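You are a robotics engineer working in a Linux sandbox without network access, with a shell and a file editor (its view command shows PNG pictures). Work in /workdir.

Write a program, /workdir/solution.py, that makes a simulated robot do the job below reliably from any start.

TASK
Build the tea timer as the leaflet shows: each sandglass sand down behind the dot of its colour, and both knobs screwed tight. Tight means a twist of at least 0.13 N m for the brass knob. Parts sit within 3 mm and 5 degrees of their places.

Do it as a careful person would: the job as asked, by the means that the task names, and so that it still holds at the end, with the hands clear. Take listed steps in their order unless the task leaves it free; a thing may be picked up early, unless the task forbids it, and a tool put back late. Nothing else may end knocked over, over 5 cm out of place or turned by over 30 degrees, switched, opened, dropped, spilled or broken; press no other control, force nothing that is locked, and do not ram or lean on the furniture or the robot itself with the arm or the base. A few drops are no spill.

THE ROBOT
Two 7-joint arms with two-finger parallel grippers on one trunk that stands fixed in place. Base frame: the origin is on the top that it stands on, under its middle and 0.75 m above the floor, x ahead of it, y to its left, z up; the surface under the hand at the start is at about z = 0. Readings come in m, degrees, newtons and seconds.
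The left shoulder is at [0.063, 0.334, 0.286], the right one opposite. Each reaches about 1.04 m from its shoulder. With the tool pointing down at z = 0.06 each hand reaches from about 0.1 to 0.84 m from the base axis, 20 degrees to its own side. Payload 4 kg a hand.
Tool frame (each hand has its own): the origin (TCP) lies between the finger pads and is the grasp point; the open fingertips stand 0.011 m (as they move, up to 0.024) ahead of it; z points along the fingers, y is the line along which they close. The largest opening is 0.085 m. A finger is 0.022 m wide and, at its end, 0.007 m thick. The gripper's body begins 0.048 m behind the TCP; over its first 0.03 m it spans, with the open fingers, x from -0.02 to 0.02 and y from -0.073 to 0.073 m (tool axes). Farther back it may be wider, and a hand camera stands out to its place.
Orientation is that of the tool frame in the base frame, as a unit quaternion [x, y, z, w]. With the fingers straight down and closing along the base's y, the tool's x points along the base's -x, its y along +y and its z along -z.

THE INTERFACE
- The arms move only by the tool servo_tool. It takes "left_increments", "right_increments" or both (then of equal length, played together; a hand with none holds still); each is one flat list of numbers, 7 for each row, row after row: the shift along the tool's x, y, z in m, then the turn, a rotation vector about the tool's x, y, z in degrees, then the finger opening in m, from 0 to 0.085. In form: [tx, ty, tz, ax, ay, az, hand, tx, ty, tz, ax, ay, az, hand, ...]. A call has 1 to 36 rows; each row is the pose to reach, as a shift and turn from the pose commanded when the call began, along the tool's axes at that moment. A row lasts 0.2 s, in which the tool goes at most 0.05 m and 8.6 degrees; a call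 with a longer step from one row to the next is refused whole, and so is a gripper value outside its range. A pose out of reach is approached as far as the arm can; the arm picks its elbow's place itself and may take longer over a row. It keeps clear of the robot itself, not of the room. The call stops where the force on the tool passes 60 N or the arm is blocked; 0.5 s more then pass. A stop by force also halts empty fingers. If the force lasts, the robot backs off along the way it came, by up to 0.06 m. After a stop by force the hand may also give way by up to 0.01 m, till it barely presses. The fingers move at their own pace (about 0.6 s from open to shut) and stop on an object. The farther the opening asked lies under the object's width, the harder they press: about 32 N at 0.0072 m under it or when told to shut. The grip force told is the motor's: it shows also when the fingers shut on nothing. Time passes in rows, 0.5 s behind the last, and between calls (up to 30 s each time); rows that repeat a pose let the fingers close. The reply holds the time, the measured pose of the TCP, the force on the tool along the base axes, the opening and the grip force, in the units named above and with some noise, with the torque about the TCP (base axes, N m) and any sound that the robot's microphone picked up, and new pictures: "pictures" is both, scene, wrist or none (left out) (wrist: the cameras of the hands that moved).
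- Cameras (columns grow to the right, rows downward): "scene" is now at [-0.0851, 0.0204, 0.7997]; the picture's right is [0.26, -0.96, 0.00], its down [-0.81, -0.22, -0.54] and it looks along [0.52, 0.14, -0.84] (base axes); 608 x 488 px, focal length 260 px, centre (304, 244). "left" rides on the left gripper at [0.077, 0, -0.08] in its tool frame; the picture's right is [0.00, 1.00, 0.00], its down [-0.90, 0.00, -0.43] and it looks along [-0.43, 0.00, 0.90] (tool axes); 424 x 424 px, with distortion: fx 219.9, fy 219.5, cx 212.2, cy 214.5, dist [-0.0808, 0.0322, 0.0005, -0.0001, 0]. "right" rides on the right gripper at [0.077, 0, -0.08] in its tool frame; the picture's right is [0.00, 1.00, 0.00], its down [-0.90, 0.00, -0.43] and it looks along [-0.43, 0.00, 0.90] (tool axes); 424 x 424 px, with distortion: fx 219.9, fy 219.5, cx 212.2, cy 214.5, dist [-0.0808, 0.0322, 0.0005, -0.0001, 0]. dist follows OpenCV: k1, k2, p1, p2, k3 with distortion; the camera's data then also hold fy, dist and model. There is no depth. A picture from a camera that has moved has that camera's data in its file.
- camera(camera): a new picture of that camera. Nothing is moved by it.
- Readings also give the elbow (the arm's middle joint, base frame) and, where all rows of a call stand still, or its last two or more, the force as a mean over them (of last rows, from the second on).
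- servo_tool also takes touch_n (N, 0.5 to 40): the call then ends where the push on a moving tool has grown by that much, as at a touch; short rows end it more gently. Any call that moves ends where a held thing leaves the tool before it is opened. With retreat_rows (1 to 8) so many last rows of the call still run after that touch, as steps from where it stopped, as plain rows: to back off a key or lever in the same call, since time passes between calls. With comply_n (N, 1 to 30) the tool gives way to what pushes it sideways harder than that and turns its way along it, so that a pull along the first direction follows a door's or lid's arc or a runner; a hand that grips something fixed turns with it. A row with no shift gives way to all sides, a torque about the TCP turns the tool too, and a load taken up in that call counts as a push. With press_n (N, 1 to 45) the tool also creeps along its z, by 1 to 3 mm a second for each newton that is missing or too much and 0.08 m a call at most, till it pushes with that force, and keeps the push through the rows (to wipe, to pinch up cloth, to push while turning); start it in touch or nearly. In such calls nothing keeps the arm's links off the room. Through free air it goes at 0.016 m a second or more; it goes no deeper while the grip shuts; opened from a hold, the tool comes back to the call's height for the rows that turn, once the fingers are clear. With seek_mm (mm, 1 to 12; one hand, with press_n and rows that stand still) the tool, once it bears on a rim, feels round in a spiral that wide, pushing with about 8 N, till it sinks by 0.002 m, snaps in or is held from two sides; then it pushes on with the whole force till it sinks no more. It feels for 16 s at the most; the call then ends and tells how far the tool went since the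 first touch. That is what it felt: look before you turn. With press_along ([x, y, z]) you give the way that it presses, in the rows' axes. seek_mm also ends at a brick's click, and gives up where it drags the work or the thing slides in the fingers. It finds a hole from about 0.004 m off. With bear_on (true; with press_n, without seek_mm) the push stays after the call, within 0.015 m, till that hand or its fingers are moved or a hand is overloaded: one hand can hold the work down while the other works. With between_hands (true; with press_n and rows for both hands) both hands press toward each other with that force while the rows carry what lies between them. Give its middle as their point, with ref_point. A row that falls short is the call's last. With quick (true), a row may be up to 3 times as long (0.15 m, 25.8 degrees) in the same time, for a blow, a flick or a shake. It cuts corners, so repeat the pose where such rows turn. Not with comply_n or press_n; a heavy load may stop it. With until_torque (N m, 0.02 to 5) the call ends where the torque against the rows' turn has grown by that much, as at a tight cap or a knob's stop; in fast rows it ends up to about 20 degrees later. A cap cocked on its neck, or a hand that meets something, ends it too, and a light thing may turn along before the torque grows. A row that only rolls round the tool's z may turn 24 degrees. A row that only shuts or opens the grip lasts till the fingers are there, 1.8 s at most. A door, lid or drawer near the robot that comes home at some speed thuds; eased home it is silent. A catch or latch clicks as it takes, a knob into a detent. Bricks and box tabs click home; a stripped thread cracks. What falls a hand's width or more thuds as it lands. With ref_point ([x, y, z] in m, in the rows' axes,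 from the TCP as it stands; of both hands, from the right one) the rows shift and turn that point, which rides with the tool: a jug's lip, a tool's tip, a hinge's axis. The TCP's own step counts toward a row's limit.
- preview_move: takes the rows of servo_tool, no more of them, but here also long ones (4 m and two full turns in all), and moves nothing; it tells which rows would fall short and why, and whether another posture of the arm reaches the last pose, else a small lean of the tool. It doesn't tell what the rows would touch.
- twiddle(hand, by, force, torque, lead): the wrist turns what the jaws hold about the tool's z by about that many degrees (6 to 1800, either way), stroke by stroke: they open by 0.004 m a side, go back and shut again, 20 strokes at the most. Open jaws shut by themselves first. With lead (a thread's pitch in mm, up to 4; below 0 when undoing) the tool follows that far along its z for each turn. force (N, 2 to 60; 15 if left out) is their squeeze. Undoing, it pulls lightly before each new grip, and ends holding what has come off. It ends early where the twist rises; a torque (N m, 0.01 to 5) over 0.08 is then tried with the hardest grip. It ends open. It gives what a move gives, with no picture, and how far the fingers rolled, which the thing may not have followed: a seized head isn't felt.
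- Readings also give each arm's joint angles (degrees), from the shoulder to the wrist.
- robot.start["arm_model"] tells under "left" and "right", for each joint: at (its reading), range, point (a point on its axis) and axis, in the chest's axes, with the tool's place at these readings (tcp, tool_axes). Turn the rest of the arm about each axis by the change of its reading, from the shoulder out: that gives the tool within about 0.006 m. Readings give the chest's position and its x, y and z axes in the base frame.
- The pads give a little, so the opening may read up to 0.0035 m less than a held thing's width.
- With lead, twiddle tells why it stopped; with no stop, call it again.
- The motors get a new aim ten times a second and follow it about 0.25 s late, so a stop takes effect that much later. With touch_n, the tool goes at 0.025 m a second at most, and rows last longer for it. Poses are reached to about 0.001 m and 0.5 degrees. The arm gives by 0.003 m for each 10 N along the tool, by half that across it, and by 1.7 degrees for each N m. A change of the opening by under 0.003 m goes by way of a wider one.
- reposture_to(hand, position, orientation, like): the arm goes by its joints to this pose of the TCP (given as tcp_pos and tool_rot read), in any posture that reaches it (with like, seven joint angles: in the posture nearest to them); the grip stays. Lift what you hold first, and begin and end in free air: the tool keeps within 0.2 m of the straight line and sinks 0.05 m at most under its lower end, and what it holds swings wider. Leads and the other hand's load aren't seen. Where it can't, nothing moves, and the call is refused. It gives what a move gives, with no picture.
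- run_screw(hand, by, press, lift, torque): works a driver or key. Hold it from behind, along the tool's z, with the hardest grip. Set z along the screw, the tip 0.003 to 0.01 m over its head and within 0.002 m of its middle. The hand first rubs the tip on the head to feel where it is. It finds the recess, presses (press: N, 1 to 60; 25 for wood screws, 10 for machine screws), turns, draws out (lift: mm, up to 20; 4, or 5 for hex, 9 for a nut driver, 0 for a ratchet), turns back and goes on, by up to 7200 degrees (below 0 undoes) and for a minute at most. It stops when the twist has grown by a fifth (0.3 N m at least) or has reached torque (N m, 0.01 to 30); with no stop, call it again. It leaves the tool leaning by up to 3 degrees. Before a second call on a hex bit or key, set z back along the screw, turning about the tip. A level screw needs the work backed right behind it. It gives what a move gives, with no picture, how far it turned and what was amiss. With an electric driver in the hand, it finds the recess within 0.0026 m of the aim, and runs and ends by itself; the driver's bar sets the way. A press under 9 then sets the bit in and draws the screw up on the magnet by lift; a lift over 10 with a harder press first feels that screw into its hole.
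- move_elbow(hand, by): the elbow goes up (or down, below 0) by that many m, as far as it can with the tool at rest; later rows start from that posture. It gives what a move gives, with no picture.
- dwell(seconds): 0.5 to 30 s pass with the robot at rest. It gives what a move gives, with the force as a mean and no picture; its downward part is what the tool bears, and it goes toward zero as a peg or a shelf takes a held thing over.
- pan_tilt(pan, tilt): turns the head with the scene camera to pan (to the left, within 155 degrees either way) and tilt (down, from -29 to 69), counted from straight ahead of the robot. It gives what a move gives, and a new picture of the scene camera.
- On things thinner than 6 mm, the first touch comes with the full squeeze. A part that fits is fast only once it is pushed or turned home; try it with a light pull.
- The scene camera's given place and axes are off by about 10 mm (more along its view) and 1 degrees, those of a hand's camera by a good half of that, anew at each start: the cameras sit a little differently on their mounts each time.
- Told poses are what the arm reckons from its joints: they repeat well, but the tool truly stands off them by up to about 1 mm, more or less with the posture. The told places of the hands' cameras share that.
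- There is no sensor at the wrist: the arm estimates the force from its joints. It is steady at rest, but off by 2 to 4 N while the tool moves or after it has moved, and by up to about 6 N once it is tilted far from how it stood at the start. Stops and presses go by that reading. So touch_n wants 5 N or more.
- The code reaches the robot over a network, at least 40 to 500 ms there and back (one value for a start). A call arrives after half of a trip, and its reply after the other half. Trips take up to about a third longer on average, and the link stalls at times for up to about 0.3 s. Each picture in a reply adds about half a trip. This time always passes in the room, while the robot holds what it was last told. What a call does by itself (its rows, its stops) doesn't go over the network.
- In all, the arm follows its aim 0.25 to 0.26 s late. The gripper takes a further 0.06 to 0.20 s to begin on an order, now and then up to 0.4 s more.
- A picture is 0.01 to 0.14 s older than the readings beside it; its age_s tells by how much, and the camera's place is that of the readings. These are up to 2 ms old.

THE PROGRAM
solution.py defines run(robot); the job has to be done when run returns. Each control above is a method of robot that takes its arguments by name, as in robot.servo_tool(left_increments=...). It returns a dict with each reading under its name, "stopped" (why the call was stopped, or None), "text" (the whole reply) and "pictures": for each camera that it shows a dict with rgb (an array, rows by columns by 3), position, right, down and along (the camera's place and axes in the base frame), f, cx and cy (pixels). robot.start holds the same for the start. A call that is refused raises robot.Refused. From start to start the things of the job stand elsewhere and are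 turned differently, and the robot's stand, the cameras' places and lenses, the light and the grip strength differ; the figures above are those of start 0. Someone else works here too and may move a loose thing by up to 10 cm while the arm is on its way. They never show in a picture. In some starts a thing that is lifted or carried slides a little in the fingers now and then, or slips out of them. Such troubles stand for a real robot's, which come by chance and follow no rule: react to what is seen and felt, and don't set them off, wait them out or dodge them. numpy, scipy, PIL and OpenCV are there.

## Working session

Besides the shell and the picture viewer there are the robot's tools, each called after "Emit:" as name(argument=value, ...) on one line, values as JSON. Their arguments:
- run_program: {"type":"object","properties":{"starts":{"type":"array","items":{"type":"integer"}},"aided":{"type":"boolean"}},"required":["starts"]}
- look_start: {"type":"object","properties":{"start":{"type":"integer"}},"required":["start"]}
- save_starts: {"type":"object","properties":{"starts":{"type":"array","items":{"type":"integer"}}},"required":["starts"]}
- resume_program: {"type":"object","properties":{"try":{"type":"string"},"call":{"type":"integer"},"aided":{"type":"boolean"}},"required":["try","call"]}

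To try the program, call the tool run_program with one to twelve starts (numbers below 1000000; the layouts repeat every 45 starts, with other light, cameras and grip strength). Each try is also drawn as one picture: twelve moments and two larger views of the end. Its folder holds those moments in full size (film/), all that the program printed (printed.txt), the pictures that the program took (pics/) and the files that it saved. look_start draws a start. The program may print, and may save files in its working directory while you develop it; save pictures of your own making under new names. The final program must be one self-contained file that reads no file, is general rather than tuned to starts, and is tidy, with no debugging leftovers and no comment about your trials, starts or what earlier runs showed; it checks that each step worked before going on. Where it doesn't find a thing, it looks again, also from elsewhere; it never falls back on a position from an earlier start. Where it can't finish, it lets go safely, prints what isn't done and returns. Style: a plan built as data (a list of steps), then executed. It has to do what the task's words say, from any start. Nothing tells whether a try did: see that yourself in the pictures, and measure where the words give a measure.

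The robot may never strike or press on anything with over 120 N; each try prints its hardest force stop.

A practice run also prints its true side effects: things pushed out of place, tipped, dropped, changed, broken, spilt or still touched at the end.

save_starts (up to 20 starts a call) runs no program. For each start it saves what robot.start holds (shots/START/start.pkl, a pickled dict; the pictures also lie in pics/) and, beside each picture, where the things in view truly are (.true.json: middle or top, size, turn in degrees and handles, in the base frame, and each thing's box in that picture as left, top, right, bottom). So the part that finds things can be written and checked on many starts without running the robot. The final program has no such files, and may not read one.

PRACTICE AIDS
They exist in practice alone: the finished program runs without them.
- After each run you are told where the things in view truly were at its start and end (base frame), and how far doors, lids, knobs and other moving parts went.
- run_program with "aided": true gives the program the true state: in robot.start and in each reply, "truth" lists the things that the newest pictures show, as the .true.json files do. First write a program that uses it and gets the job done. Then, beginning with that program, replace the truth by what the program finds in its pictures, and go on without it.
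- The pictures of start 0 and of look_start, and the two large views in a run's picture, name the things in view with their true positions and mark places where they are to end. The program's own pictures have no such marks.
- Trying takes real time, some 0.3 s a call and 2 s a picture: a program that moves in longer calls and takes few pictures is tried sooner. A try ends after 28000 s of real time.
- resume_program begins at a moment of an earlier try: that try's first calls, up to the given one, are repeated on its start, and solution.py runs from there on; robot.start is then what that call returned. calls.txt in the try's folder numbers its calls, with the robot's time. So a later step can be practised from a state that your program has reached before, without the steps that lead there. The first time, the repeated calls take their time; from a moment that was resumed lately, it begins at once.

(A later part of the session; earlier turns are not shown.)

View /workdir/v/a.png

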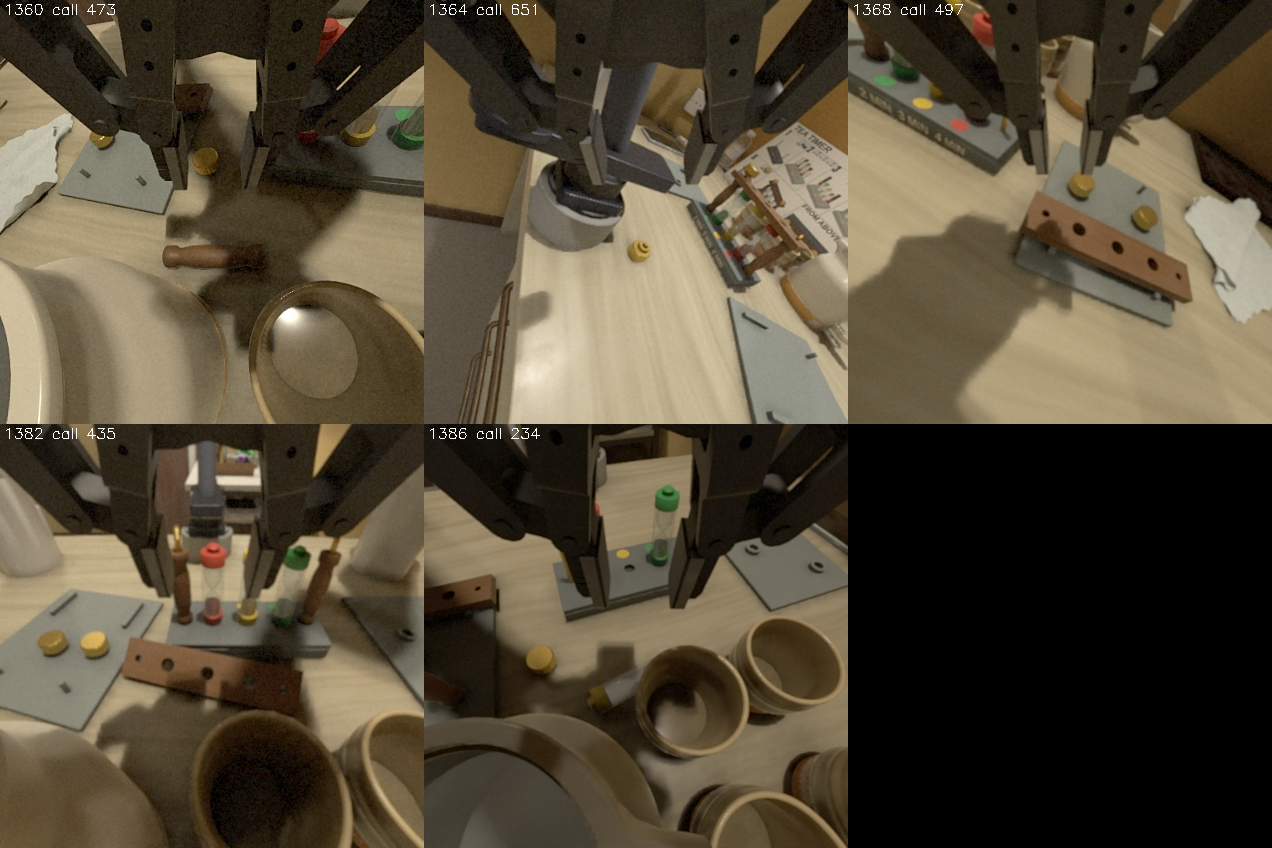

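```bash
cd /workdir && ls && wc -l src/*.py && cat build.py
```

```text
build.py
dev
mont.py
pics
runs
shots
solution.py
src
src_013
src_014
src_015
src_016
src_017
start0
tab.py
v
   40 src/00_head.py
  106 src/10_geometry.py
  140 src/20_arm.py
  196 src/30_view.py
  136 src/40_parts.py
  125 src/45_find.py
  223 src/50_rig.py
  242 src/60_bench.py
  420 src/70_job.py
   38 src/80_plan.py
 1666 total
#!/usr/bin/env python
"""build.py [extra files...]: concatenates src/*.py (and dev extras) into solution.py"""
import glob,sys,os
os.chdir(os.path.dirname(os.path.abspath(__file__)))
lib=''.join(open(f).read() for f in sorted(glob.glob('src/*.py'))).rstrip()+'\n'
open('dev/lib.py','w').write(lib)
open('solution.py','w').write(lib+''.join('\n\n'+open(f).read() for f in sys.argv[1:]))
print(len(lib.splitlines()),'lines')
```

```bash
cd /workdir && cat src/60_bench.py
```

```text
# ---------------------------------------------------------------- the bench

# Where a part belongs: on which post of the foot, and how high its middle is as it enters and when it sits.
Seat = namedtuple("Seat", "kind post entry height")
ANCHORED, ADRIFT = 0.2 * MM, 1.5 * MM  # the sway of a watching camera, with and without a correction against the timer
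TABLE = box((-2, -2, -1), (2, 2, 0))
# Where the arms stay out until the foot is found.
UNSEEN = [box((0.16, -0.6, 0), (2, 2, 0.27)), box((-1, 0.44, 0), (2, 2, 2)), box((0.66, -2, 0), (2, 2, 2))]


def surroundings(place):
    """The keep-out zones of the tea corner round the place where the timer is built: walls, leaflet, cups and kettle."""
    walls = [box((-1, 0.54, 0), (2, 2, 2), place), box((0.45, -2, 0), (2, 2, 2), place)]
    leaflet = box((0.31, -0.1, 0), (1, 0.55, 0.31), place)
    cups = [drum(place @ shift((x, y, 0)), 0.041, 0, 0.073) for x in (0.174, 0.275) for y in (-0.013, 0.075)]
    kettle = [drum(place @ shift((0.218, -0.13, 0)), 0.07, 0, 0.152), box((0.155, -0.245, 0), (0.265, -0.13, 0.27), place),
              box((0.19, -0.13, 0.1), (0.26, -0.04, 0.152), place)]
    return [*walls, leaflet, *cups, *kettle]


class Bench:
    """What is known about the things on the table, and the looking that keeps it up to date."""

    def __init__(self, robot, kinds):
        self.rig = Rig(robot, lambda: self.solids() + self.unseen)
        self.mounts = {hand: np.zeros(6) for hand in HANDS}
        self.room, self.unseen = [], UNSEEN
        self.foot, self.colours = None, None
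        self.unused = list(kinds)   # the parts that are neither built in nor held
        self.loose = []             # sightings of those
        self.built = {}             # (kind, post): its seat
        self.looks = []             # the target and the direction of each picture taken on a tour

    def seat_pose(self, seat):
        posts = {"left rod": ROD_Y[0], "right rod": ROD_Y[1], "middle": 0.0, **dict(zip(self.colours, SOCKET_Y))}
        return self.foot @ shift((0, posts[seat.post], seat.height)) @ turn(Z, 90)

    def timer(self):
        """The foot with all that is built on it."""
        if self.foot is None:
            return []
        rods = [drum(self.foot @ shift(Y * y), 0.003, 0, ROD_TOP) for y in ROD_Y]
        parts = [placed(seat.kind, self.seat_pose(seat)) for seat in self.built.values()]
        return [box((-0.04, -0.09, 0), (0.04, 0.09, FOOT_TOP), self.foot)] + rods + parts

    def solids(self):
        return [TABLE] + self.room + self.timer() + [placed(seen.kind, seen.pose) for seen in self.loose]

    def forget(self, part):
        self.loose = [seen for seen in self.loose if seen is not part]

    @contextlib.contextmanager
    def without(self, part):
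        """Leaves a loose part out of account for a while."""
        loose = self.loose
        self.forget(part)
        try:
            yield
        finally:
            self.loose = loose

    def snap(self, hand):
        return self.rig.snap(hand, self.mounts[hand])

    def tour(self, hand, target, reach, count):
        """Pictures of the target from different sides, and from other ones than before where that is easy."""
        self.rig.park(other(hand))
        views, earlier = [], [ray for point, ray in self.looks if length(point - target) < 0.015]

        def known(rays):
            return (sum(6 * np.exp(-(angle(rays, view.ray(target)) / 32) ** 2) for view in views)
                    + sum(np.exp(-(angle(rays, ray) / 20) ** 2) for ray in earlier))

        while len(views) < count and self.rig.face(hand, target, reach, (20, 35, 50), known):
            views.append(self.snap(hand))
        self.looks += [(target, view.ray(target)) for view in views]
        return views

    def nearer_hand(self, point):
        return HANDS[int(point[1] < 0)]

    def inspect(self, target, reach, count=3):
        """A tour with the nearer hand or, if that gets too few views, with the other as well."""
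        hand = self.nearer_hand(target)
        views = self.tour(hand, target, reach, count)
        return views if len(views) > 1 else views + self.tour(other(hand), target, reach, count - len(views))

    def spot_foot(self, hands):
        """Looks over the table from above till the three dots show."""
        for hand, y in itertools.product(hands, (0, 0.15, -0.15)):
            middle = np.array([0.28, y, 0])
            for view in self.tour(hand, middle, 0.45, 1):
                score, foot, colours = spot_foot(view, middle, 0.25)
                if score > 0.5 and self.colours in (None, colours):
                    self.foot, self.colours = foot, colours
                    return hand
        raise Trouble("the foot is not to be seen")

    def calibrate(self, hand):
        for reach in (0.22, 0.25):
            views = self.tour(hand, self.foot[:3, 3] + 0.03 * Z, reach, 4)
            found = calibrate(views, self.foot, self.colours) if views else Fit(None, 0)
            if found.support > FOUND:
                self.foot = found.pose
                return
            self.mounts[hand][:] = 0
            self.spot_foot([hand])
        raise Trouble(f"the {hand} camera gets no clear view of the foot")

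    def landmarks(self):
        """The pieces by which the timer is recognised: dots, rods, and the sandglasses and plate once they sit."""
        seats = [seat for seat in self.built.values() if seat.kind not in (PILLAR, KNOB)]
        return foot_pieces(self.colours) + [Piece(carry(np.linalg.inv(self.foot) @ self.seat_pose(seat), piece.points), piece.colour)
                                            for seat in seats for piece in seat.kind.pieces]

    def screens(self):
        """The parts that may hide a landmark."""
        return ([placed(seat.kind, self.seat_pose(seat)) for seat in self.built.values() if seat.kind not in GLASSES.values()]
                + [placed(seen.kind, seen.pose) for seen in self.loose])

    def shows_foot(self, views, screens):
        """Whether enough of the timer's outline is open to the views to measure it by."""
        lines = [line for view in views for line in outline(view, self.landmarks(), self.foot, self.screens() + screens)]
        return sum(len(points) for points, _, _ in lines) > 40 * len(views)

    def track_foot(self, views, screens=()):
        """Follows the foot, which slides easily, and tells whether the views still show it."""
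        stayed, moved = (fit(self.landmarks(), self.foot, views, (way, way, 0.02, 0.01, 0.01, way / 2), self.screens() + list(screens))
                         for way in (1, 5))
        found = moved if moved.support > stayed.support + 0.04 else stayed
        if found.support > TRACKED:
            self.foot = found.pose
        return found.support > TRACKED

    def anchor(self, view, point, screens):
        """Puts a view's camera right against the timer, so that the arm's errors drop out. Gives the correction."""
        view.sway = ANCHORED
        found = fit(self.landmarks(), self.foot, [view], (1, 1, 0.7, 0.1, 0.1, 0.1), self.screens() + screens, shift(point), (3, 2, 2))
        correction = self.foot @ np.linalg.inv(found.pose)
        view.told = correction @ view.told
        return correction

    def find_foot(self, hand):
        """Looks for the foot where it was, then all over the table."""
        for _ in range(2):
            views = self.tour(hand, self.foot[:3, 3] + 0.05 * Z, 0.25, 3)
            if self.track_foot(views):
                return
            last = self.foot
            for score, foot, colours in sorted((spot_foot(view, last[:3, 3], 0.15) for view in views), key=lambda spot: -spot[0]):
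                self.foot = foot if colours == self.colours else last
                if self.track_foot(views):
                    return
            self.foot = last
            self.spot_foot([hand])
        raise Trouble("the foot is not to be seen")

    def seated(self, seat, views):
        """Whether the views show the part of a seat in its place."""
        built, screens = self.built, [placed(seat.kind, self.seat_pose(seat))]
        self.built = {place: taken for place, taken in built.items() if place != seat[:2]}
        if self.shows_foot(views, screens):
            self.track_foot(views, screens)
        self.built, goal = built, self.seat_pose(seat)
        solids = [solid for solid in self.timer() if length(solid.pose[:3, 3] - goal[:3, 3]) > 0.012]
        lean = 0.5 if seat.kind in (KNOB, PLATE) else 3
        pose, support = fit(seat.kind.pieces, goal, views, (2, 2, 2, lean, lean, 1), solids)
        off = pose[:3, 3] - goal[:3, 3]
        return support > 0.35 and max(length(off[:2]), abs(off[2])) < 0.003 and angle(pose[:3, 2], Z) < 5

    def verify(self, seats, views):
        """Looks whether parts sit, and once more from other sides before they count as loose again."""
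        upset = [seat for seat in seats if not self.seated(seat, views)]
        upset = [seat for seat in upset if not self.seated(seat, self.inspect(self.seat_pose(seat)[:3, 3], 0.2))]
        for seat in upset:
            del self.built[seat[:2]]
            self.unused.append(seat.kind)
            self.loose.append(Sighting(seat.kind, self.seat_pose(seat), 0.0))
        if upset:
            raise Trouble("out of place: " + ", ".join(seat.kind.name for seat in upset))

    def review(self, views, centre, span, guess=None):
        """Measures the loose parts round the centre anew and searches there for those that are missing."""
        for part in [seen for seen in self.loose if length(seen.pose[:2, 3] - centre[:2]) < span]:
            self.forget(part)
            solids = self.solids()
            again = sight(part.kind, part.pose, views, solids)
            if again.merit > SURE:
                self.loose.append(again)
            elif again.merit > FOUND or sum(view.sees(carry(part.pose, part.kind.inside), solids).all() for view in views) < 2:
                self.loose.append(part)
        missing = list(self.unused)
        for part in self.loose:
            missing.remove(part.kind)
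        found = identify(missing, views, np.r_[centre[:2] - span, 0], np.r_[centre[:2] + span, 0.13],
                         self.solids()[1:], [guess] if guess else [])
        self.loose += found
        return found

    def scan(self, spot):
        self.review(self.inspect(spot, 0.3), spot, 0.2)

    def hunting_spots(self):
        sideways = (0.22, -0.22, 0, 0.4, -0.4)
        return [self.foot[:3, 3] * (0, 1, 0) + (x, y, 0.03) for x in (0.28, 0.42, 0.12) for y in sideways]

    def survey(self):
        """Finds the foot, learns how the cameras sit, and finds the parts on both sides."""
        for hand in HANDS:
            self.rig.slide(hand, raised(self.rig.pose(hand), max(0.36 - self.rig.pose(hand)[2, 3], 0)), 0.04)
        for hand in HANDS:
            self.rig.park(hand)
        self.spot_foot(HANDS)
        self.room, self.unseen = surroundings(shift(self.foot[:3, 3])), [box((0.1, -0.5, 0), (0.45, 0.5, 0.1))]
        for hand in HANDS:
            self.calibrate(hand)
        self.room = surroundings(shift(self.foot[:3, 3]))
        for spot in self.hunting_spots()[:3]:
            if len(self.loose) < len(self.unused):
                self.scan(spot)
        self.unseen = []

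    def locate(self, kind, near):
        """A fresh, close sighting of a loose part of this kind. Looks about for it, first round `near`."""
        spots = sorted(self.hunting_spots(), key=lambda spot: length(spot - near))
        spots.insert(0, near * (1, 1, 0) + 0.03 * Z)
        for _ in range(len(spots) + 10):
            known = [seen for seen in self.loose if seen.kind is kind]
            if known:
                guess = min(known, key=lambda seen: length(seen.pose[:3, 3] - near))
                centre = guess.pose[:3, 3]
                views = self.inspect(centre, 0.22 if kind is PLATE else 0.19)
                self.forget(guess)
                for seen in self.review(views, centre, 0.14, guess):
                    if seen.kind is kind and length(seen.pose[:3, 3] - centre) < 0.03:
                        return seen, views
                spots.insert(0, centre * (1, 1, 0) + 0.03 * Z)
            elif spots:
                self.scan(spots.pop(0))
        raise Missing(f"the {kind.name} is nowhere to be seen")
```

```bash
cd /workdir && cat src/70_job.py src/80_plan.py
```

```text
# ---------------------------------------------------------------- the job

HOVER = 0.06          # the hand comes and goes along its own axis, from this far back
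NEAR = 0.04           # and it goes the last of that way by touch
LIFT = 0.07
OVERHEAD = 0.155      # parts are carried in with their lower end this high
PEEK = 0.06           # the plate comes in this far beside the row, which it would hide from the hand's camera
UNDER_PLATE = 0.08    # the height at which a camera at the side looks past the plate and the fingers that hold it
SQUEEZE = 0.009       # the opening asked for lies this much under a part's width
TIGHT = 0.2           # N m
PITCH = 0.001
DETOUR = 6.0          # the cost of a pass from hand to hand
MEETING_POINTS = ((0.3, 0, 0.27), (0.38, 0, 0.34))

# A part in the fingers: the hand, its kind and its pose in the tool frame.
Held = namedtuple("Held", "hand kind pose")
# A way to pick a part up, the opening of the fingers as they come, and whether that grasp suits the seat.
Pick = namedtuple("Pick", "cost hand way opening direct")
NO_PICK = Pick(np.inf, None, OUT_OF_REACH, None, False)


def cheapest(*options):
    return min(options, key=lambda option: option.cost)


def spun(kind, poses):
    """The poses turned about the part's axis in every way that lets the fingers close level."""
    poses = np.array(poses)
    level = poses if kind is PLATE else along(poses[:, :3, 3], poses[:, :3, 2])
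    every = (level[:, None] @ turn(Z, kind.spins)).reshape(-1, 4, 4)
    return every[(np.abs(every[:, 2, 2]) > 0.9) | (np.abs(every[:, 2, 1]) < 0.1)]


def between_pads(pose):
    """The pose in the tool frame that a part takes as the pads shut on it."""
    return shift(pose[:3, 3] * (1, 0, 1)) @ turn(Y, np.degrees(np.arctan2(pose[0, 2], pose[2, 2])))


def covering(kind, pose):
    """Balls round a held part, in the tool frame."""
    points = points_mm(range(-75, 76, 15), (-9, 9), [0]) if kind is PLATE else kind.solid.half * np.linspace(-0.8, 0.8, 7)[:, None]
    return np.c_[carry(pose, points), np.full(len(points), 0.015)]


class Job:
    def __init__(self, robot, plan):
        self.bench = Bench(robot, [step.seat.kind for step in plan if step.action is Job.build])
        self.rig = self.bench.rig
        self.held = None
        self.origin = None       # where the held part was picked up
        self.last_place = None   # where a part was last left or lost
        self.correction = None   # of the watching camera's place, for as long as it stays there

    def survey(self, _):
        self.bench.survey()
        self.last_place = self.bench.foot[:3, 3]

    # ---- picking

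    def way_down(self, hand, kind, in_hand, goals, approach):
        """The best way to set a part down at one of the goals, from a place that lies `approach` off it, and to leave it."""
        tools = spun(kind, goals) @ np.linalg.inv(in_hand)
        return self.rig.easiest(hand, tools, [shift(approach) @ tools, backed(tools, HOVER)],
                                hand_balls(kind.width + 0.007), self.rig.obstacles(hand, alone=True))

    def way_to_seat(self, hand, in_hand, seat):
        goal = self.bench.seat_pose(seat)
        approach = (OVERHEAD - lowest(seat.kind, goal)) * Z + PEEK * (seat.kind is PLATE) * self.bench.foot[:3, 0]
        return self.way_down(hand, seat.kind, in_hand, [goal], approach)

    def way_up(self, hand, part, grasp):
        """The best way to pick a part up with this grasp, from above."""
        tools, best = spun(part.kind, [part.pose]) @ grasp.pose, NO_PICK
        can_shut = ball_gaps(tools, hand_balls(part.kind.width), self.bench.solids()[1:]).min(-1) > 0
        tools, solids = tools[can_shut & (angle(tools[:, :3, 2], -Z) < 48)], self.rig.obstacles(hand, alone=True)
        for extra, opening in ((0, part.kind.width + 0.018), (1.5, part.kind.width + 0.008)):
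            if len(tools) and extra < best.cost - 1:
                way = self.rig.easiest(hand, tools, [backed(tools, HOVER), raised(tools, LIFT)], hand_balls(opening), solids)
                best = cheapest(best, Pick(way.cost + extra + grasp.cost, hand, way, opening, False))
        return best

    def choose(self, part, seat):
        """The best pick: one that takes the part straight to its seat, or else any that gets it off the table."""
        best = NO_PICK
        with self.bench.without(part):
            for grasp, hand in itertools.product(part.kind.grasps, HANDS):
                pick = self.way_up(hand, part, grasp) if grasp.cost + 1 < best.cost else NO_PICK
                if pick.cost < best.cost:
                    down = self.way_to_seat(hand, np.linalg.inv(grasp.pose), seat)
                    best = cheapest(best, pick._replace(cost=pick.cost + down.cost, direct=True))
            for grasp, hand in itertools.product(part.kind.holds, HANDS):
                if grasp.cost + DETOUR < best.cost:
                    pick = self.way_up(hand, part, grasp)
                    best = cheapest(best, pick._replace(cost=pick.cost + DETOUR))
        if not best.hand:
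            raise NoWay(f"no hand can take the {part.kind.name} as it lies")
        return best

    def close_on(self, hand, kind, tool, leeway):
        """Moves the open fingers in by touch and shuts them. They may stop short by the leeway, but not grip askew."""
        rig, opening = self.rig, self.rig.opening[hand]
        rig.slide(hand, backed(tool, NEAR))
        if rig.slide(hand, tool, 0.003, touch_n=7):
            rig.slide(hand, backed(rig.pose(hand), 0.002))
        arrived = length(rig.pose(hand)[:3, 3] - tool[:3, 3]) < leeway
        if not (arrived and -0.005 < rig.grip(hand, kind.width - SQUEEZE) - kind.width < 0.0015):
            rig.grip(hand, opening)
            rig.slide(hand, backed(rig.pose(hand), HOVER), 0.008)
            raise Trouble(f"the fingers did not get round the {kind.name}")

    def pick(self, part, views, pick):
        rig, bench, hand, kind = self.rig, self.bench, pick.hand, part.kind
        rig.park(other(hand))
        rig.grip(hand, pick.opening)
        rig.travel(hand, pick.way.ends[0])
        rig.slide(hand, backed(pick.way.pose, NEAR), 0.005)
        self.last_place = part.pose[:3, 3]
        with bench.without(part):
            view, solids = bench.snap(hand), bench.solids()
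        if fit(kind.pieces, part.pose, [view], (2, 2, 1, 0.3, 0.3, 1), solids, spans=(3, 2)).support < 0.2:
            raise Trouble(f"the {kind.name} is no longer where it was seen")
        again = fit(kind.pieces, part.pose, views + [view], (2, 2, 2, 0.01, 0.01, 0.01), solids, spans=(3, 2, 2))
        self.close_on(hand, kind, shift(again.pose[:3, 3] - part.pose[:3, 3]) @ pick.way.pose, 0.009)
        bench.forget(part)
        bench.unused.remove(kind)
        self.hold(hand, kind, between_pads(np.linalg.inv(rig.pose(hand)) @ again.pose))
        self.origin = again.pose
        rig.slide(hand, raised(rig.pose(hand), 0.02), 0.004)
        rig.slide(hand, raised(rig.pose(hand), LIFT - 0.02))
        if distance(self.origin[:3, 3], bench.timer()) < 0.005:
            self.lift_off()
        self.check_grip()

    def hold(self, hand, kind, pose):
        self.held = Held(hand, kind, pose)
        self.rig.load[hand] = covering(kind, pose)

    def held_pose(self):
        return self.rig.pose(self.held.hand) @ self.held.pose

    def height(self):
        return self.held_pose()[2, 3]

    def empty_hand(self):
        self.last_place = self.held_pose()[:3, 3]
        self.bench.unused.append(self.held.kind)
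        self.rig.load[self.held.hand], self.held = NOTHING, None

    def let_go(self):
        """Opens the fingers just clear of the part and draws the hand back."""
        hand, kind, _ = self.held
        self.empty_hand()
        self.rig.grip(hand, kind.width + 0.007)
        self.rig.slide(hand, backed(self.rig.pose(hand), HOVER), 0.008)

    def check_grip(self):
        hand, kind, _ = self.held
        if self.rig.state[hand + "_opening"] < kind.width - 0.006:
            self.empty_hand()
            self.rig.grip(hand, kind.width)
            raise Trouble(f"the {kind.name} slipped out of the fingers")

    def measure(self, views):
        """Finds anew how the part sits between the pads, where it may have slid or swung."""
        hand, kind, pose = self.held
        tool, timer = self.rig.pose(hand), self.bench.timer()

        def fitted(start, slid, swung):
            askew = 0.2 if kind is PLATE else 0.6 * swung
            found = fit(kind.pieces, start, views, (slid, 0.5, 1.5 * slid, askew, swung, askew), timer, tool).pose
            return Fit(found, np.mean([borne_out(kind.pieces, found, view, timer) for view in views]))

        found = fitted(tool @ pose, 1.8, 1 if kind is KNOB else 2)
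        if found.support < FOUND:
            starts = [raised(tool, -sunk) @ turn(Y, swung) @ pose for sunk in (0, 0.007) for swung in range(-35, 36, 7)]
            wide = max((fitted(start, 3, 5) for start in starts), key=lambda found: found.support)
            found = wide if wide.support > max(found.support + 0.12, 0.4) else found
        if found.support > 0.2:
            self.hold(hand, kind, np.linalg.inv(tool) @ found.pose)

    def meeting(self, seat):
        """The ways of the giving and of the taking hand to a place in the air where the part can pass between them."""
        rig, (giver, kind, pose) = self.rig, self.held
        taker, room = other(giver), rig.stand + rig.scenery()
        grasp = min(kind.grasps, key=lambda grasp: grasp.cost + self.way_to_seat(taker, np.linalg.inv(grasp.pose), seat).cost)
        places = np.array([shift(point) @ leaning for point in MEETING_POINTS for leaning in leanings((20, 45, 65, 90), 30)])
        parts = places[:, None] @ turn(Z, kind.spins)
        gives, takes = parts @ np.linalg.inv(pose), parts @ grasp.pose
        rough = sum(rig.arms[hand].postures(tools[:, ::2], room)[1].min((1, 2)) for hand, tools in ((giver, gives), (taker, takes)))
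        best = (OUT_OF_REACH, OUT_OF_REACH)
        for i in np.argsort(rough)[:20]:
            give = rig.easiest(giver, gives[i], [backed(gives[i], HOVER)], rig.balls(giver), room)
            if give.cost < best[0].cost + best[1].cost:
                arm = [solid for joints in (give.joints, *give.ends) for solid in rig.arms[giver].solids(joints, kind.width)]
                take = rig.easiest(taker, takes[i], [backed(takes[i], HOVER)], hand_balls(kind.width + 0.012), room + arm)
                best = min(best, (give, take), key=lambda pair: pair[0].cost + pair[1].cost)
        if not np.isfinite(best[1].cost):
            raise NoWay(f"the hands cannot pass the {kind.name} between them")
        return best

    def hand_over(self, seat):
        """Passes the part to the other hand, which takes it the way its seat needs."""
        rig, (giver, kind, pose) = self.rig, self.held
        taker, (give, take) = other(giver), self.meeting(seat)
        rig.park(taker)
        rig.travel(giver, give.joints)
        rig.grip(taker, kind.width + 0.012)
        rig.travel(taker, take.ends[0])
        self.check_grip()
        self.measure([self.bench.snap(taker)])
        self.close_on(taker, kind, self.held_pose() @ np.linalg.inv(give.pose @ pose) @ take.pose, 0.004)
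        in_hand = np.linalg.inv(rig.pose(taker)) @ self.held_pose()
        self.let_go()
        self.bench.unused.remove(kind)
        self.hold(taker, kind, between_pads(in_hand))
        self.check_grip()

    def put_aside(self):
        """Sets a part that is still in the fingers down beside the foot, upright or lying, or else where it came from."""
        if not self.held:
            return
        rig, bench, (hand, kind, pose) = self.rig, self.bench, self.held
        rests = [np.eye(4)] + ([] if kind is PLATE else leanings([90], 45))
        spots = [bench.foot @ shift((x, y, 0)) for x in (-0.085, 0.085) for y in (0, 0.05, -0.05)]
        goals = np.array([spot @ raised(rest, -lowest(kind, rest)) @ turn(Z, 90) for spot in spots for rest in rests])
        free = distance(carry(goals, kind.inside), rig.stand + bench.solids()[1:]).min(-1) > 0.025
        ways = (self.way_down(hand, kind, pose, raised(places, 0.006), LIFT * Z)
                for places in (goals[free], self.origin[None]) if len(places))
        way = next((way for way in ways if np.isfinite(way.cost)), None)
        if not way:
            raise NoWay(f"there is no place to put the {kind.name} down")
        rig.park(other(hand))
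        rig.travel(hand, way.ends[0])
        self.check_grip()
        rig.slide(hand, raised(way.pose, 0.015))
        rig.slide(hand, raised(way.pose, -0.012), 0.0015, touch_n=6)
        self.check_grip()
        bench.loose.append(Sighting(kind, self.held_pose(), 0.0))
        self.let_go()

    def fetch(self, seat):
        """Gets a part into a hand that can bring it to its seat."""
        part, views = self.bench.locate(seat.kind, self.last_place)
        pick = self.choose(part, seat)
        self.pick(part, views, pick)
        if not pick.direct:
            self.hand_over(seat)

    # ---- placing

    def bring(self, seat):
        """Carries the held part over its seat, and has the other hand's camera watch from the side."""
        rig, bench, (hand, kind, pose) = self.rig, self.bench, self.held
        rig.park(other(hand))
        way = self.way_to_seat(hand, pose, seat)
        if not np.isfinite(way.cost):
            raise NoWay(f"the {kind.name} cannot be brought to its seat as it is held")
        rig.travel(hand, way.ends[0])
        self.check_grip()
        watched = UNDER_PLATE if kind is PLATE else lowest(kind, shift(Z * seat.entry)) + 0.01
        target = bench.seat_pose(seat._replace(height=watched))[:3, 3]
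        reserved = [solid for joints in (way.joints, way.ends[1]) for solid in rig.arms[hand].solids(joints, kind.width)]
        self.correction = None
        for reach in (0.21, 0.35):
            if rig.face(other(hand), target, reach, (45, 58, 70), lambda rays: 3 - 3 * np.abs(rays @ way.pose[:3, 1]), reserved):
                break

    def gauge(self, seat):
        """Measures the held part against the timer, as the holding arm reckons both. Gives the watching camera's view."""
        bench, (hand, kind, _) = self.bench, self.held
        watch, own = bench.snap(other(hand)), bench.snap(hand)
        correction, watch.sway = (np.eye(4), ADRIFT) if self.correction is None else (self.correction, ANCHORED)
        watch.told, screens = correction @ watch.told, [placed(kind, self.held_pose())]
        if bench.shows_foot([watch, own], screens):
            if not bench.track_foot([watch, own], screens):
                raise FootMoved("the foot is no longer where it was seen")
            self.correction = bench.anchor(watch, bench.seat_pose(seat)[:3, 3], screens) @ correction
        own.sway, own.fringe = MM, 2.0
        self.measure([watch, own])
        return watch

    def aim(self, seat, height):
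        """The tool's pose that holds the part straight over its seat, its middle at this height."""
        goal = self.bench.seat_pose(seat._replace(height=height))
        spin_now = np.degrees(rotation_vector(np.linalg.inv(goal) @ self.held_pose()))[2]
        if self.held.kind is PLATE:
            spin_now = 180 * np.round(spin_now / 180)
        return goal @ turn(Z, spin_now) @ np.linalg.inv(self.held.pose)

    def align(self, seat):
        """Brings the part over its entry, till a fresh look has next to nothing to correct."""
        for _ in range(4):
            self.rig.slide(self.held.hand, self.aim(seat, seat.entry + 0.007), 0.008)
            self.check_grip()
            before = self.aim(seat, seat.entry)
            view = self.gauge(seat)
            if length(self.aim(seat, seat.entry)[:3, 3] - before[:3, 3]) < 0.0015:
                break
        return view

    def lower(self, seat):
        """Lowers the part till it touches, slowly where it enters and where it comes to sit."""
        for height, stride in ((seat.entry - 0.004, 0.001), (seat.height + 0.004, 0.003), (seat.height - 0.006, 0.001)):
            if height < self.height() and self.rig.slide(self.held.hand, self.aim(seat, height), stride, touch_n=6):
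                break
        self.check_grip()

    def press(self, **options):
        """Presses the part down gently, and tells whether that made it sink."""
        hand, before = self.held.hand, self.height()
        self.rig.hold_still(hand, 6, press_n=8, press_along=(-self.rig.pose(hand)[2, :3]).tolist(), **options)
        self.rig.call("dwell", seconds=0.5)
        self.check_grip()
        return self.height() < before - 0.002

    def sink(self, seat, seek):
        """Works the part down for as long as it sinks. Where it sticks, it may feel round within `seek` mm."""
        for _ in range(5):
            self.lower(seat)
            if self.height() < seat.height + 0.002 or not (self.press() or seek and self.press(seek_mm=seek)):
                return

    def lift_off(self):
        hand, kind, _ = self.held
        self.rig.slide(hand, raised(self.rig.pose(hand), OVERHEAD - lowest(kind, self.held_pose())), 0.005)

    def insert(self, seat):
        hand, kind, _ = self.held
        self.bring(seat)
        self.gauge(seat)
        self.rig.slide(hand, self.aim(seat, self.height()), 0.005)
        for seek in (0, 2, 3, 4):
            if self.height() > seat.entry - 0.004:
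                view = self.align(seat)
                if kind.sign(kind, self.held_pose(), view, []) < -0.5:
                    self.hold(hand, kind, self.held.pose @ turn(X, 180))
                    break
            self.sink(seat, seek)
            self.gauge(seat)
            off = self.held_pose()[:3, 3] - self.bench.seat_pose(seat)[:3, 3]
            if length(off[:2]) > 0.004 and self.height() < seat.entry - 0.004:
                break
            if off[2] < 0.0022:
                return
        self.lift_off()
        raise Trouble(f"the {kind.name} does not go in as it is held")

    def build(self, seat):
        self.put_aside()
        self.fetch(seat)
        try:
            self.insert(seat)
        except FootMoved:
            self.lift_off()
            self.bench.find_foot(other(self.held.hand))
            self.insert(seat)
        self.let_go()
        self.bench.unused.remove(seat.kind)
        self.bench.built[seat[:2]] = seat
        self.bench.verify([seat], [self.bench.snap(hand) for hand in HANDS])

    def check_row(self, _):
        """Looks whether the sandglasses and pillars still stand, for as long as no plate holds them."""
        bench, row = self.bench, list(self.bench.built.values())
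        if row and all(seat.kind is not PLATE for seat in row):
            bench.verify(row, bench.inspect(bench.foot[:3, 3] + row[0].height * Z, 0.22))

    # ---- screwing

    def tighten(self, seat):
        rig, bench = self.rig, self.bench
        grasp, opening = raised(cheapest(*KNOB.grasps).pose, 0.0015), KNOB.width + 0.012
        tools = spun(KNOB, [bench.seat_pose(seat)]) @ grasp
        ways = {hand: rig.easiest(hand, tools, [backed(tools, HOVER), tools @ turn(Z, 170)], hand_balls(opening),
                                  rig.obstacles(hand, alone=True)) for hand in HANDS}
        hand = min(HANDS, key=lambda name: ways[name].cost)
        if not np.isfinite(ways[hand].cost):
            raise NoWay("no hand can turn the knob")
        on_foot = np.linalg.inv(bench.foot) @ ways[hand].pose
        rig.park(other(hand))
        rig.grip(hand, opening)
        for _ in range(4):
            rig.travel(hand, ways[hand].ends[0])
            if not bench.track_foot([bench.snap(hand)]):
                bench.find_foot(hand)
                raise FootMoved("the foot is no longer where it was seen")
            tool = bench.foot @ on_foot
            rig.slide(hand, backed(tool, NEAR))
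            rig.slide(hand, tool, 0.003, touch_n=7)
            stopped = rig.call("twiddle", hand=hand, by=1260, force=15, torque=TIGHT, lead=PITCH / MM)
            rig.opening[hand] = rig.state[hand + "_opening"]
            rig.slide(hand, backed(rig.pose(hand), HOVER))
            if stopped:
                break
        if "torque asked for" not in str(stopped):
            raise Trouble(f"the knob does not come tight: {stopped}")
        if not bench.seated(seat, bench.inspect(bench.seat_pose(seat)[:3, 3], 0.2)):
            raise Trouble("the knob is not down on the plate")
        bench.built[seat[:2]] = seat

    # ---- leaving off

    def recover(self):
        """After trouble: empties the hands, draws the arms back and looks whether the row has suffered."""
        for action in (self.settle, self.finish, self.check_row):
            with contextlib.suppress(Trouble):
                action(None)

    def settle(self, _):
        """Lets a falling part come to rest, and notes whether one has left the fingers."""
        self.rig.call("dwell", seconds=1)
        if self.held:
            self.check_grip()

    def finish(self, _):
        self.put_aside()
        for hand in HANDS:
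            self.rig.park(hand)


# ---------------------------------------------------------------- the plan

# Steps of one stage may come in any order; a stage begins only when the one before it is done.
Step = namedtuple("Step", "stage what action seat")
RODS = ("left rod", "right rod")
TRIES = 6

PLAN = [
    Step(1, "find the foot and the parts", Job.survey, None),
    *[Step(2, f"stand the {colour} sandglass behind its dot", Job.build, Seat(GLASSES[colour], colour, 0.072, 0.0665))
      for colour in GLASS_COLOURS],
    *[Step(3, f"slip a pillar over the {rod}", Job.build, Seat(PILLAR, rod, 0.1735, 0.0665)) for rod in RODS],
    Step(4, "see that the row still stands", Job.check_row, None),
    Step(5, "lay the top plate on", Job.build, Seat(PLATE, "middle", 0.1365, 0.1145)),
    *[Step(6, f"set a knob on the {rod}", Job.build, Seat(KNOB, rod, 0.1405, 0.135)) for rod in RODS],
    *[Step(7, f"screw the knob on the {rod} tight", Job.tighten, Seat(KNOB, rod, 0.135, 0.129)) for rod in RODS],
    Step(8, "take the hands away", Job.finish, None),
]


def run(robot):
    """Works through the plan. A step that fails twice lets the others of its stage go first; one that is undone comes again."""
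    job, done, tries = Job(robot, PLAN), [], Counter()
    while pending := [step for step in PLAN if step not in done]:
        step = min(pending, key=lambda step: (step.stage, tries[step] // 2))
        try:
            step.action(job, step.seat)
            done.append(step)
        except Trouble as trouble:
            tries[step] += 1
            print(f"Try {tries[step]} to {step.what}: {trouble}.")
            job.recover()
            done = [step for step in done if not step.seat or step.seat[:2] in job.bench.built]
            if tries[step] == TRIES or isinstance(trouble, Missing):
                left = [step.what for step in PLAN if step not in done and (step.seat or tries[step])]
                print(f"Not done: {'; '.join(left)}.")
                return
    print("The tea timer is built.")
```

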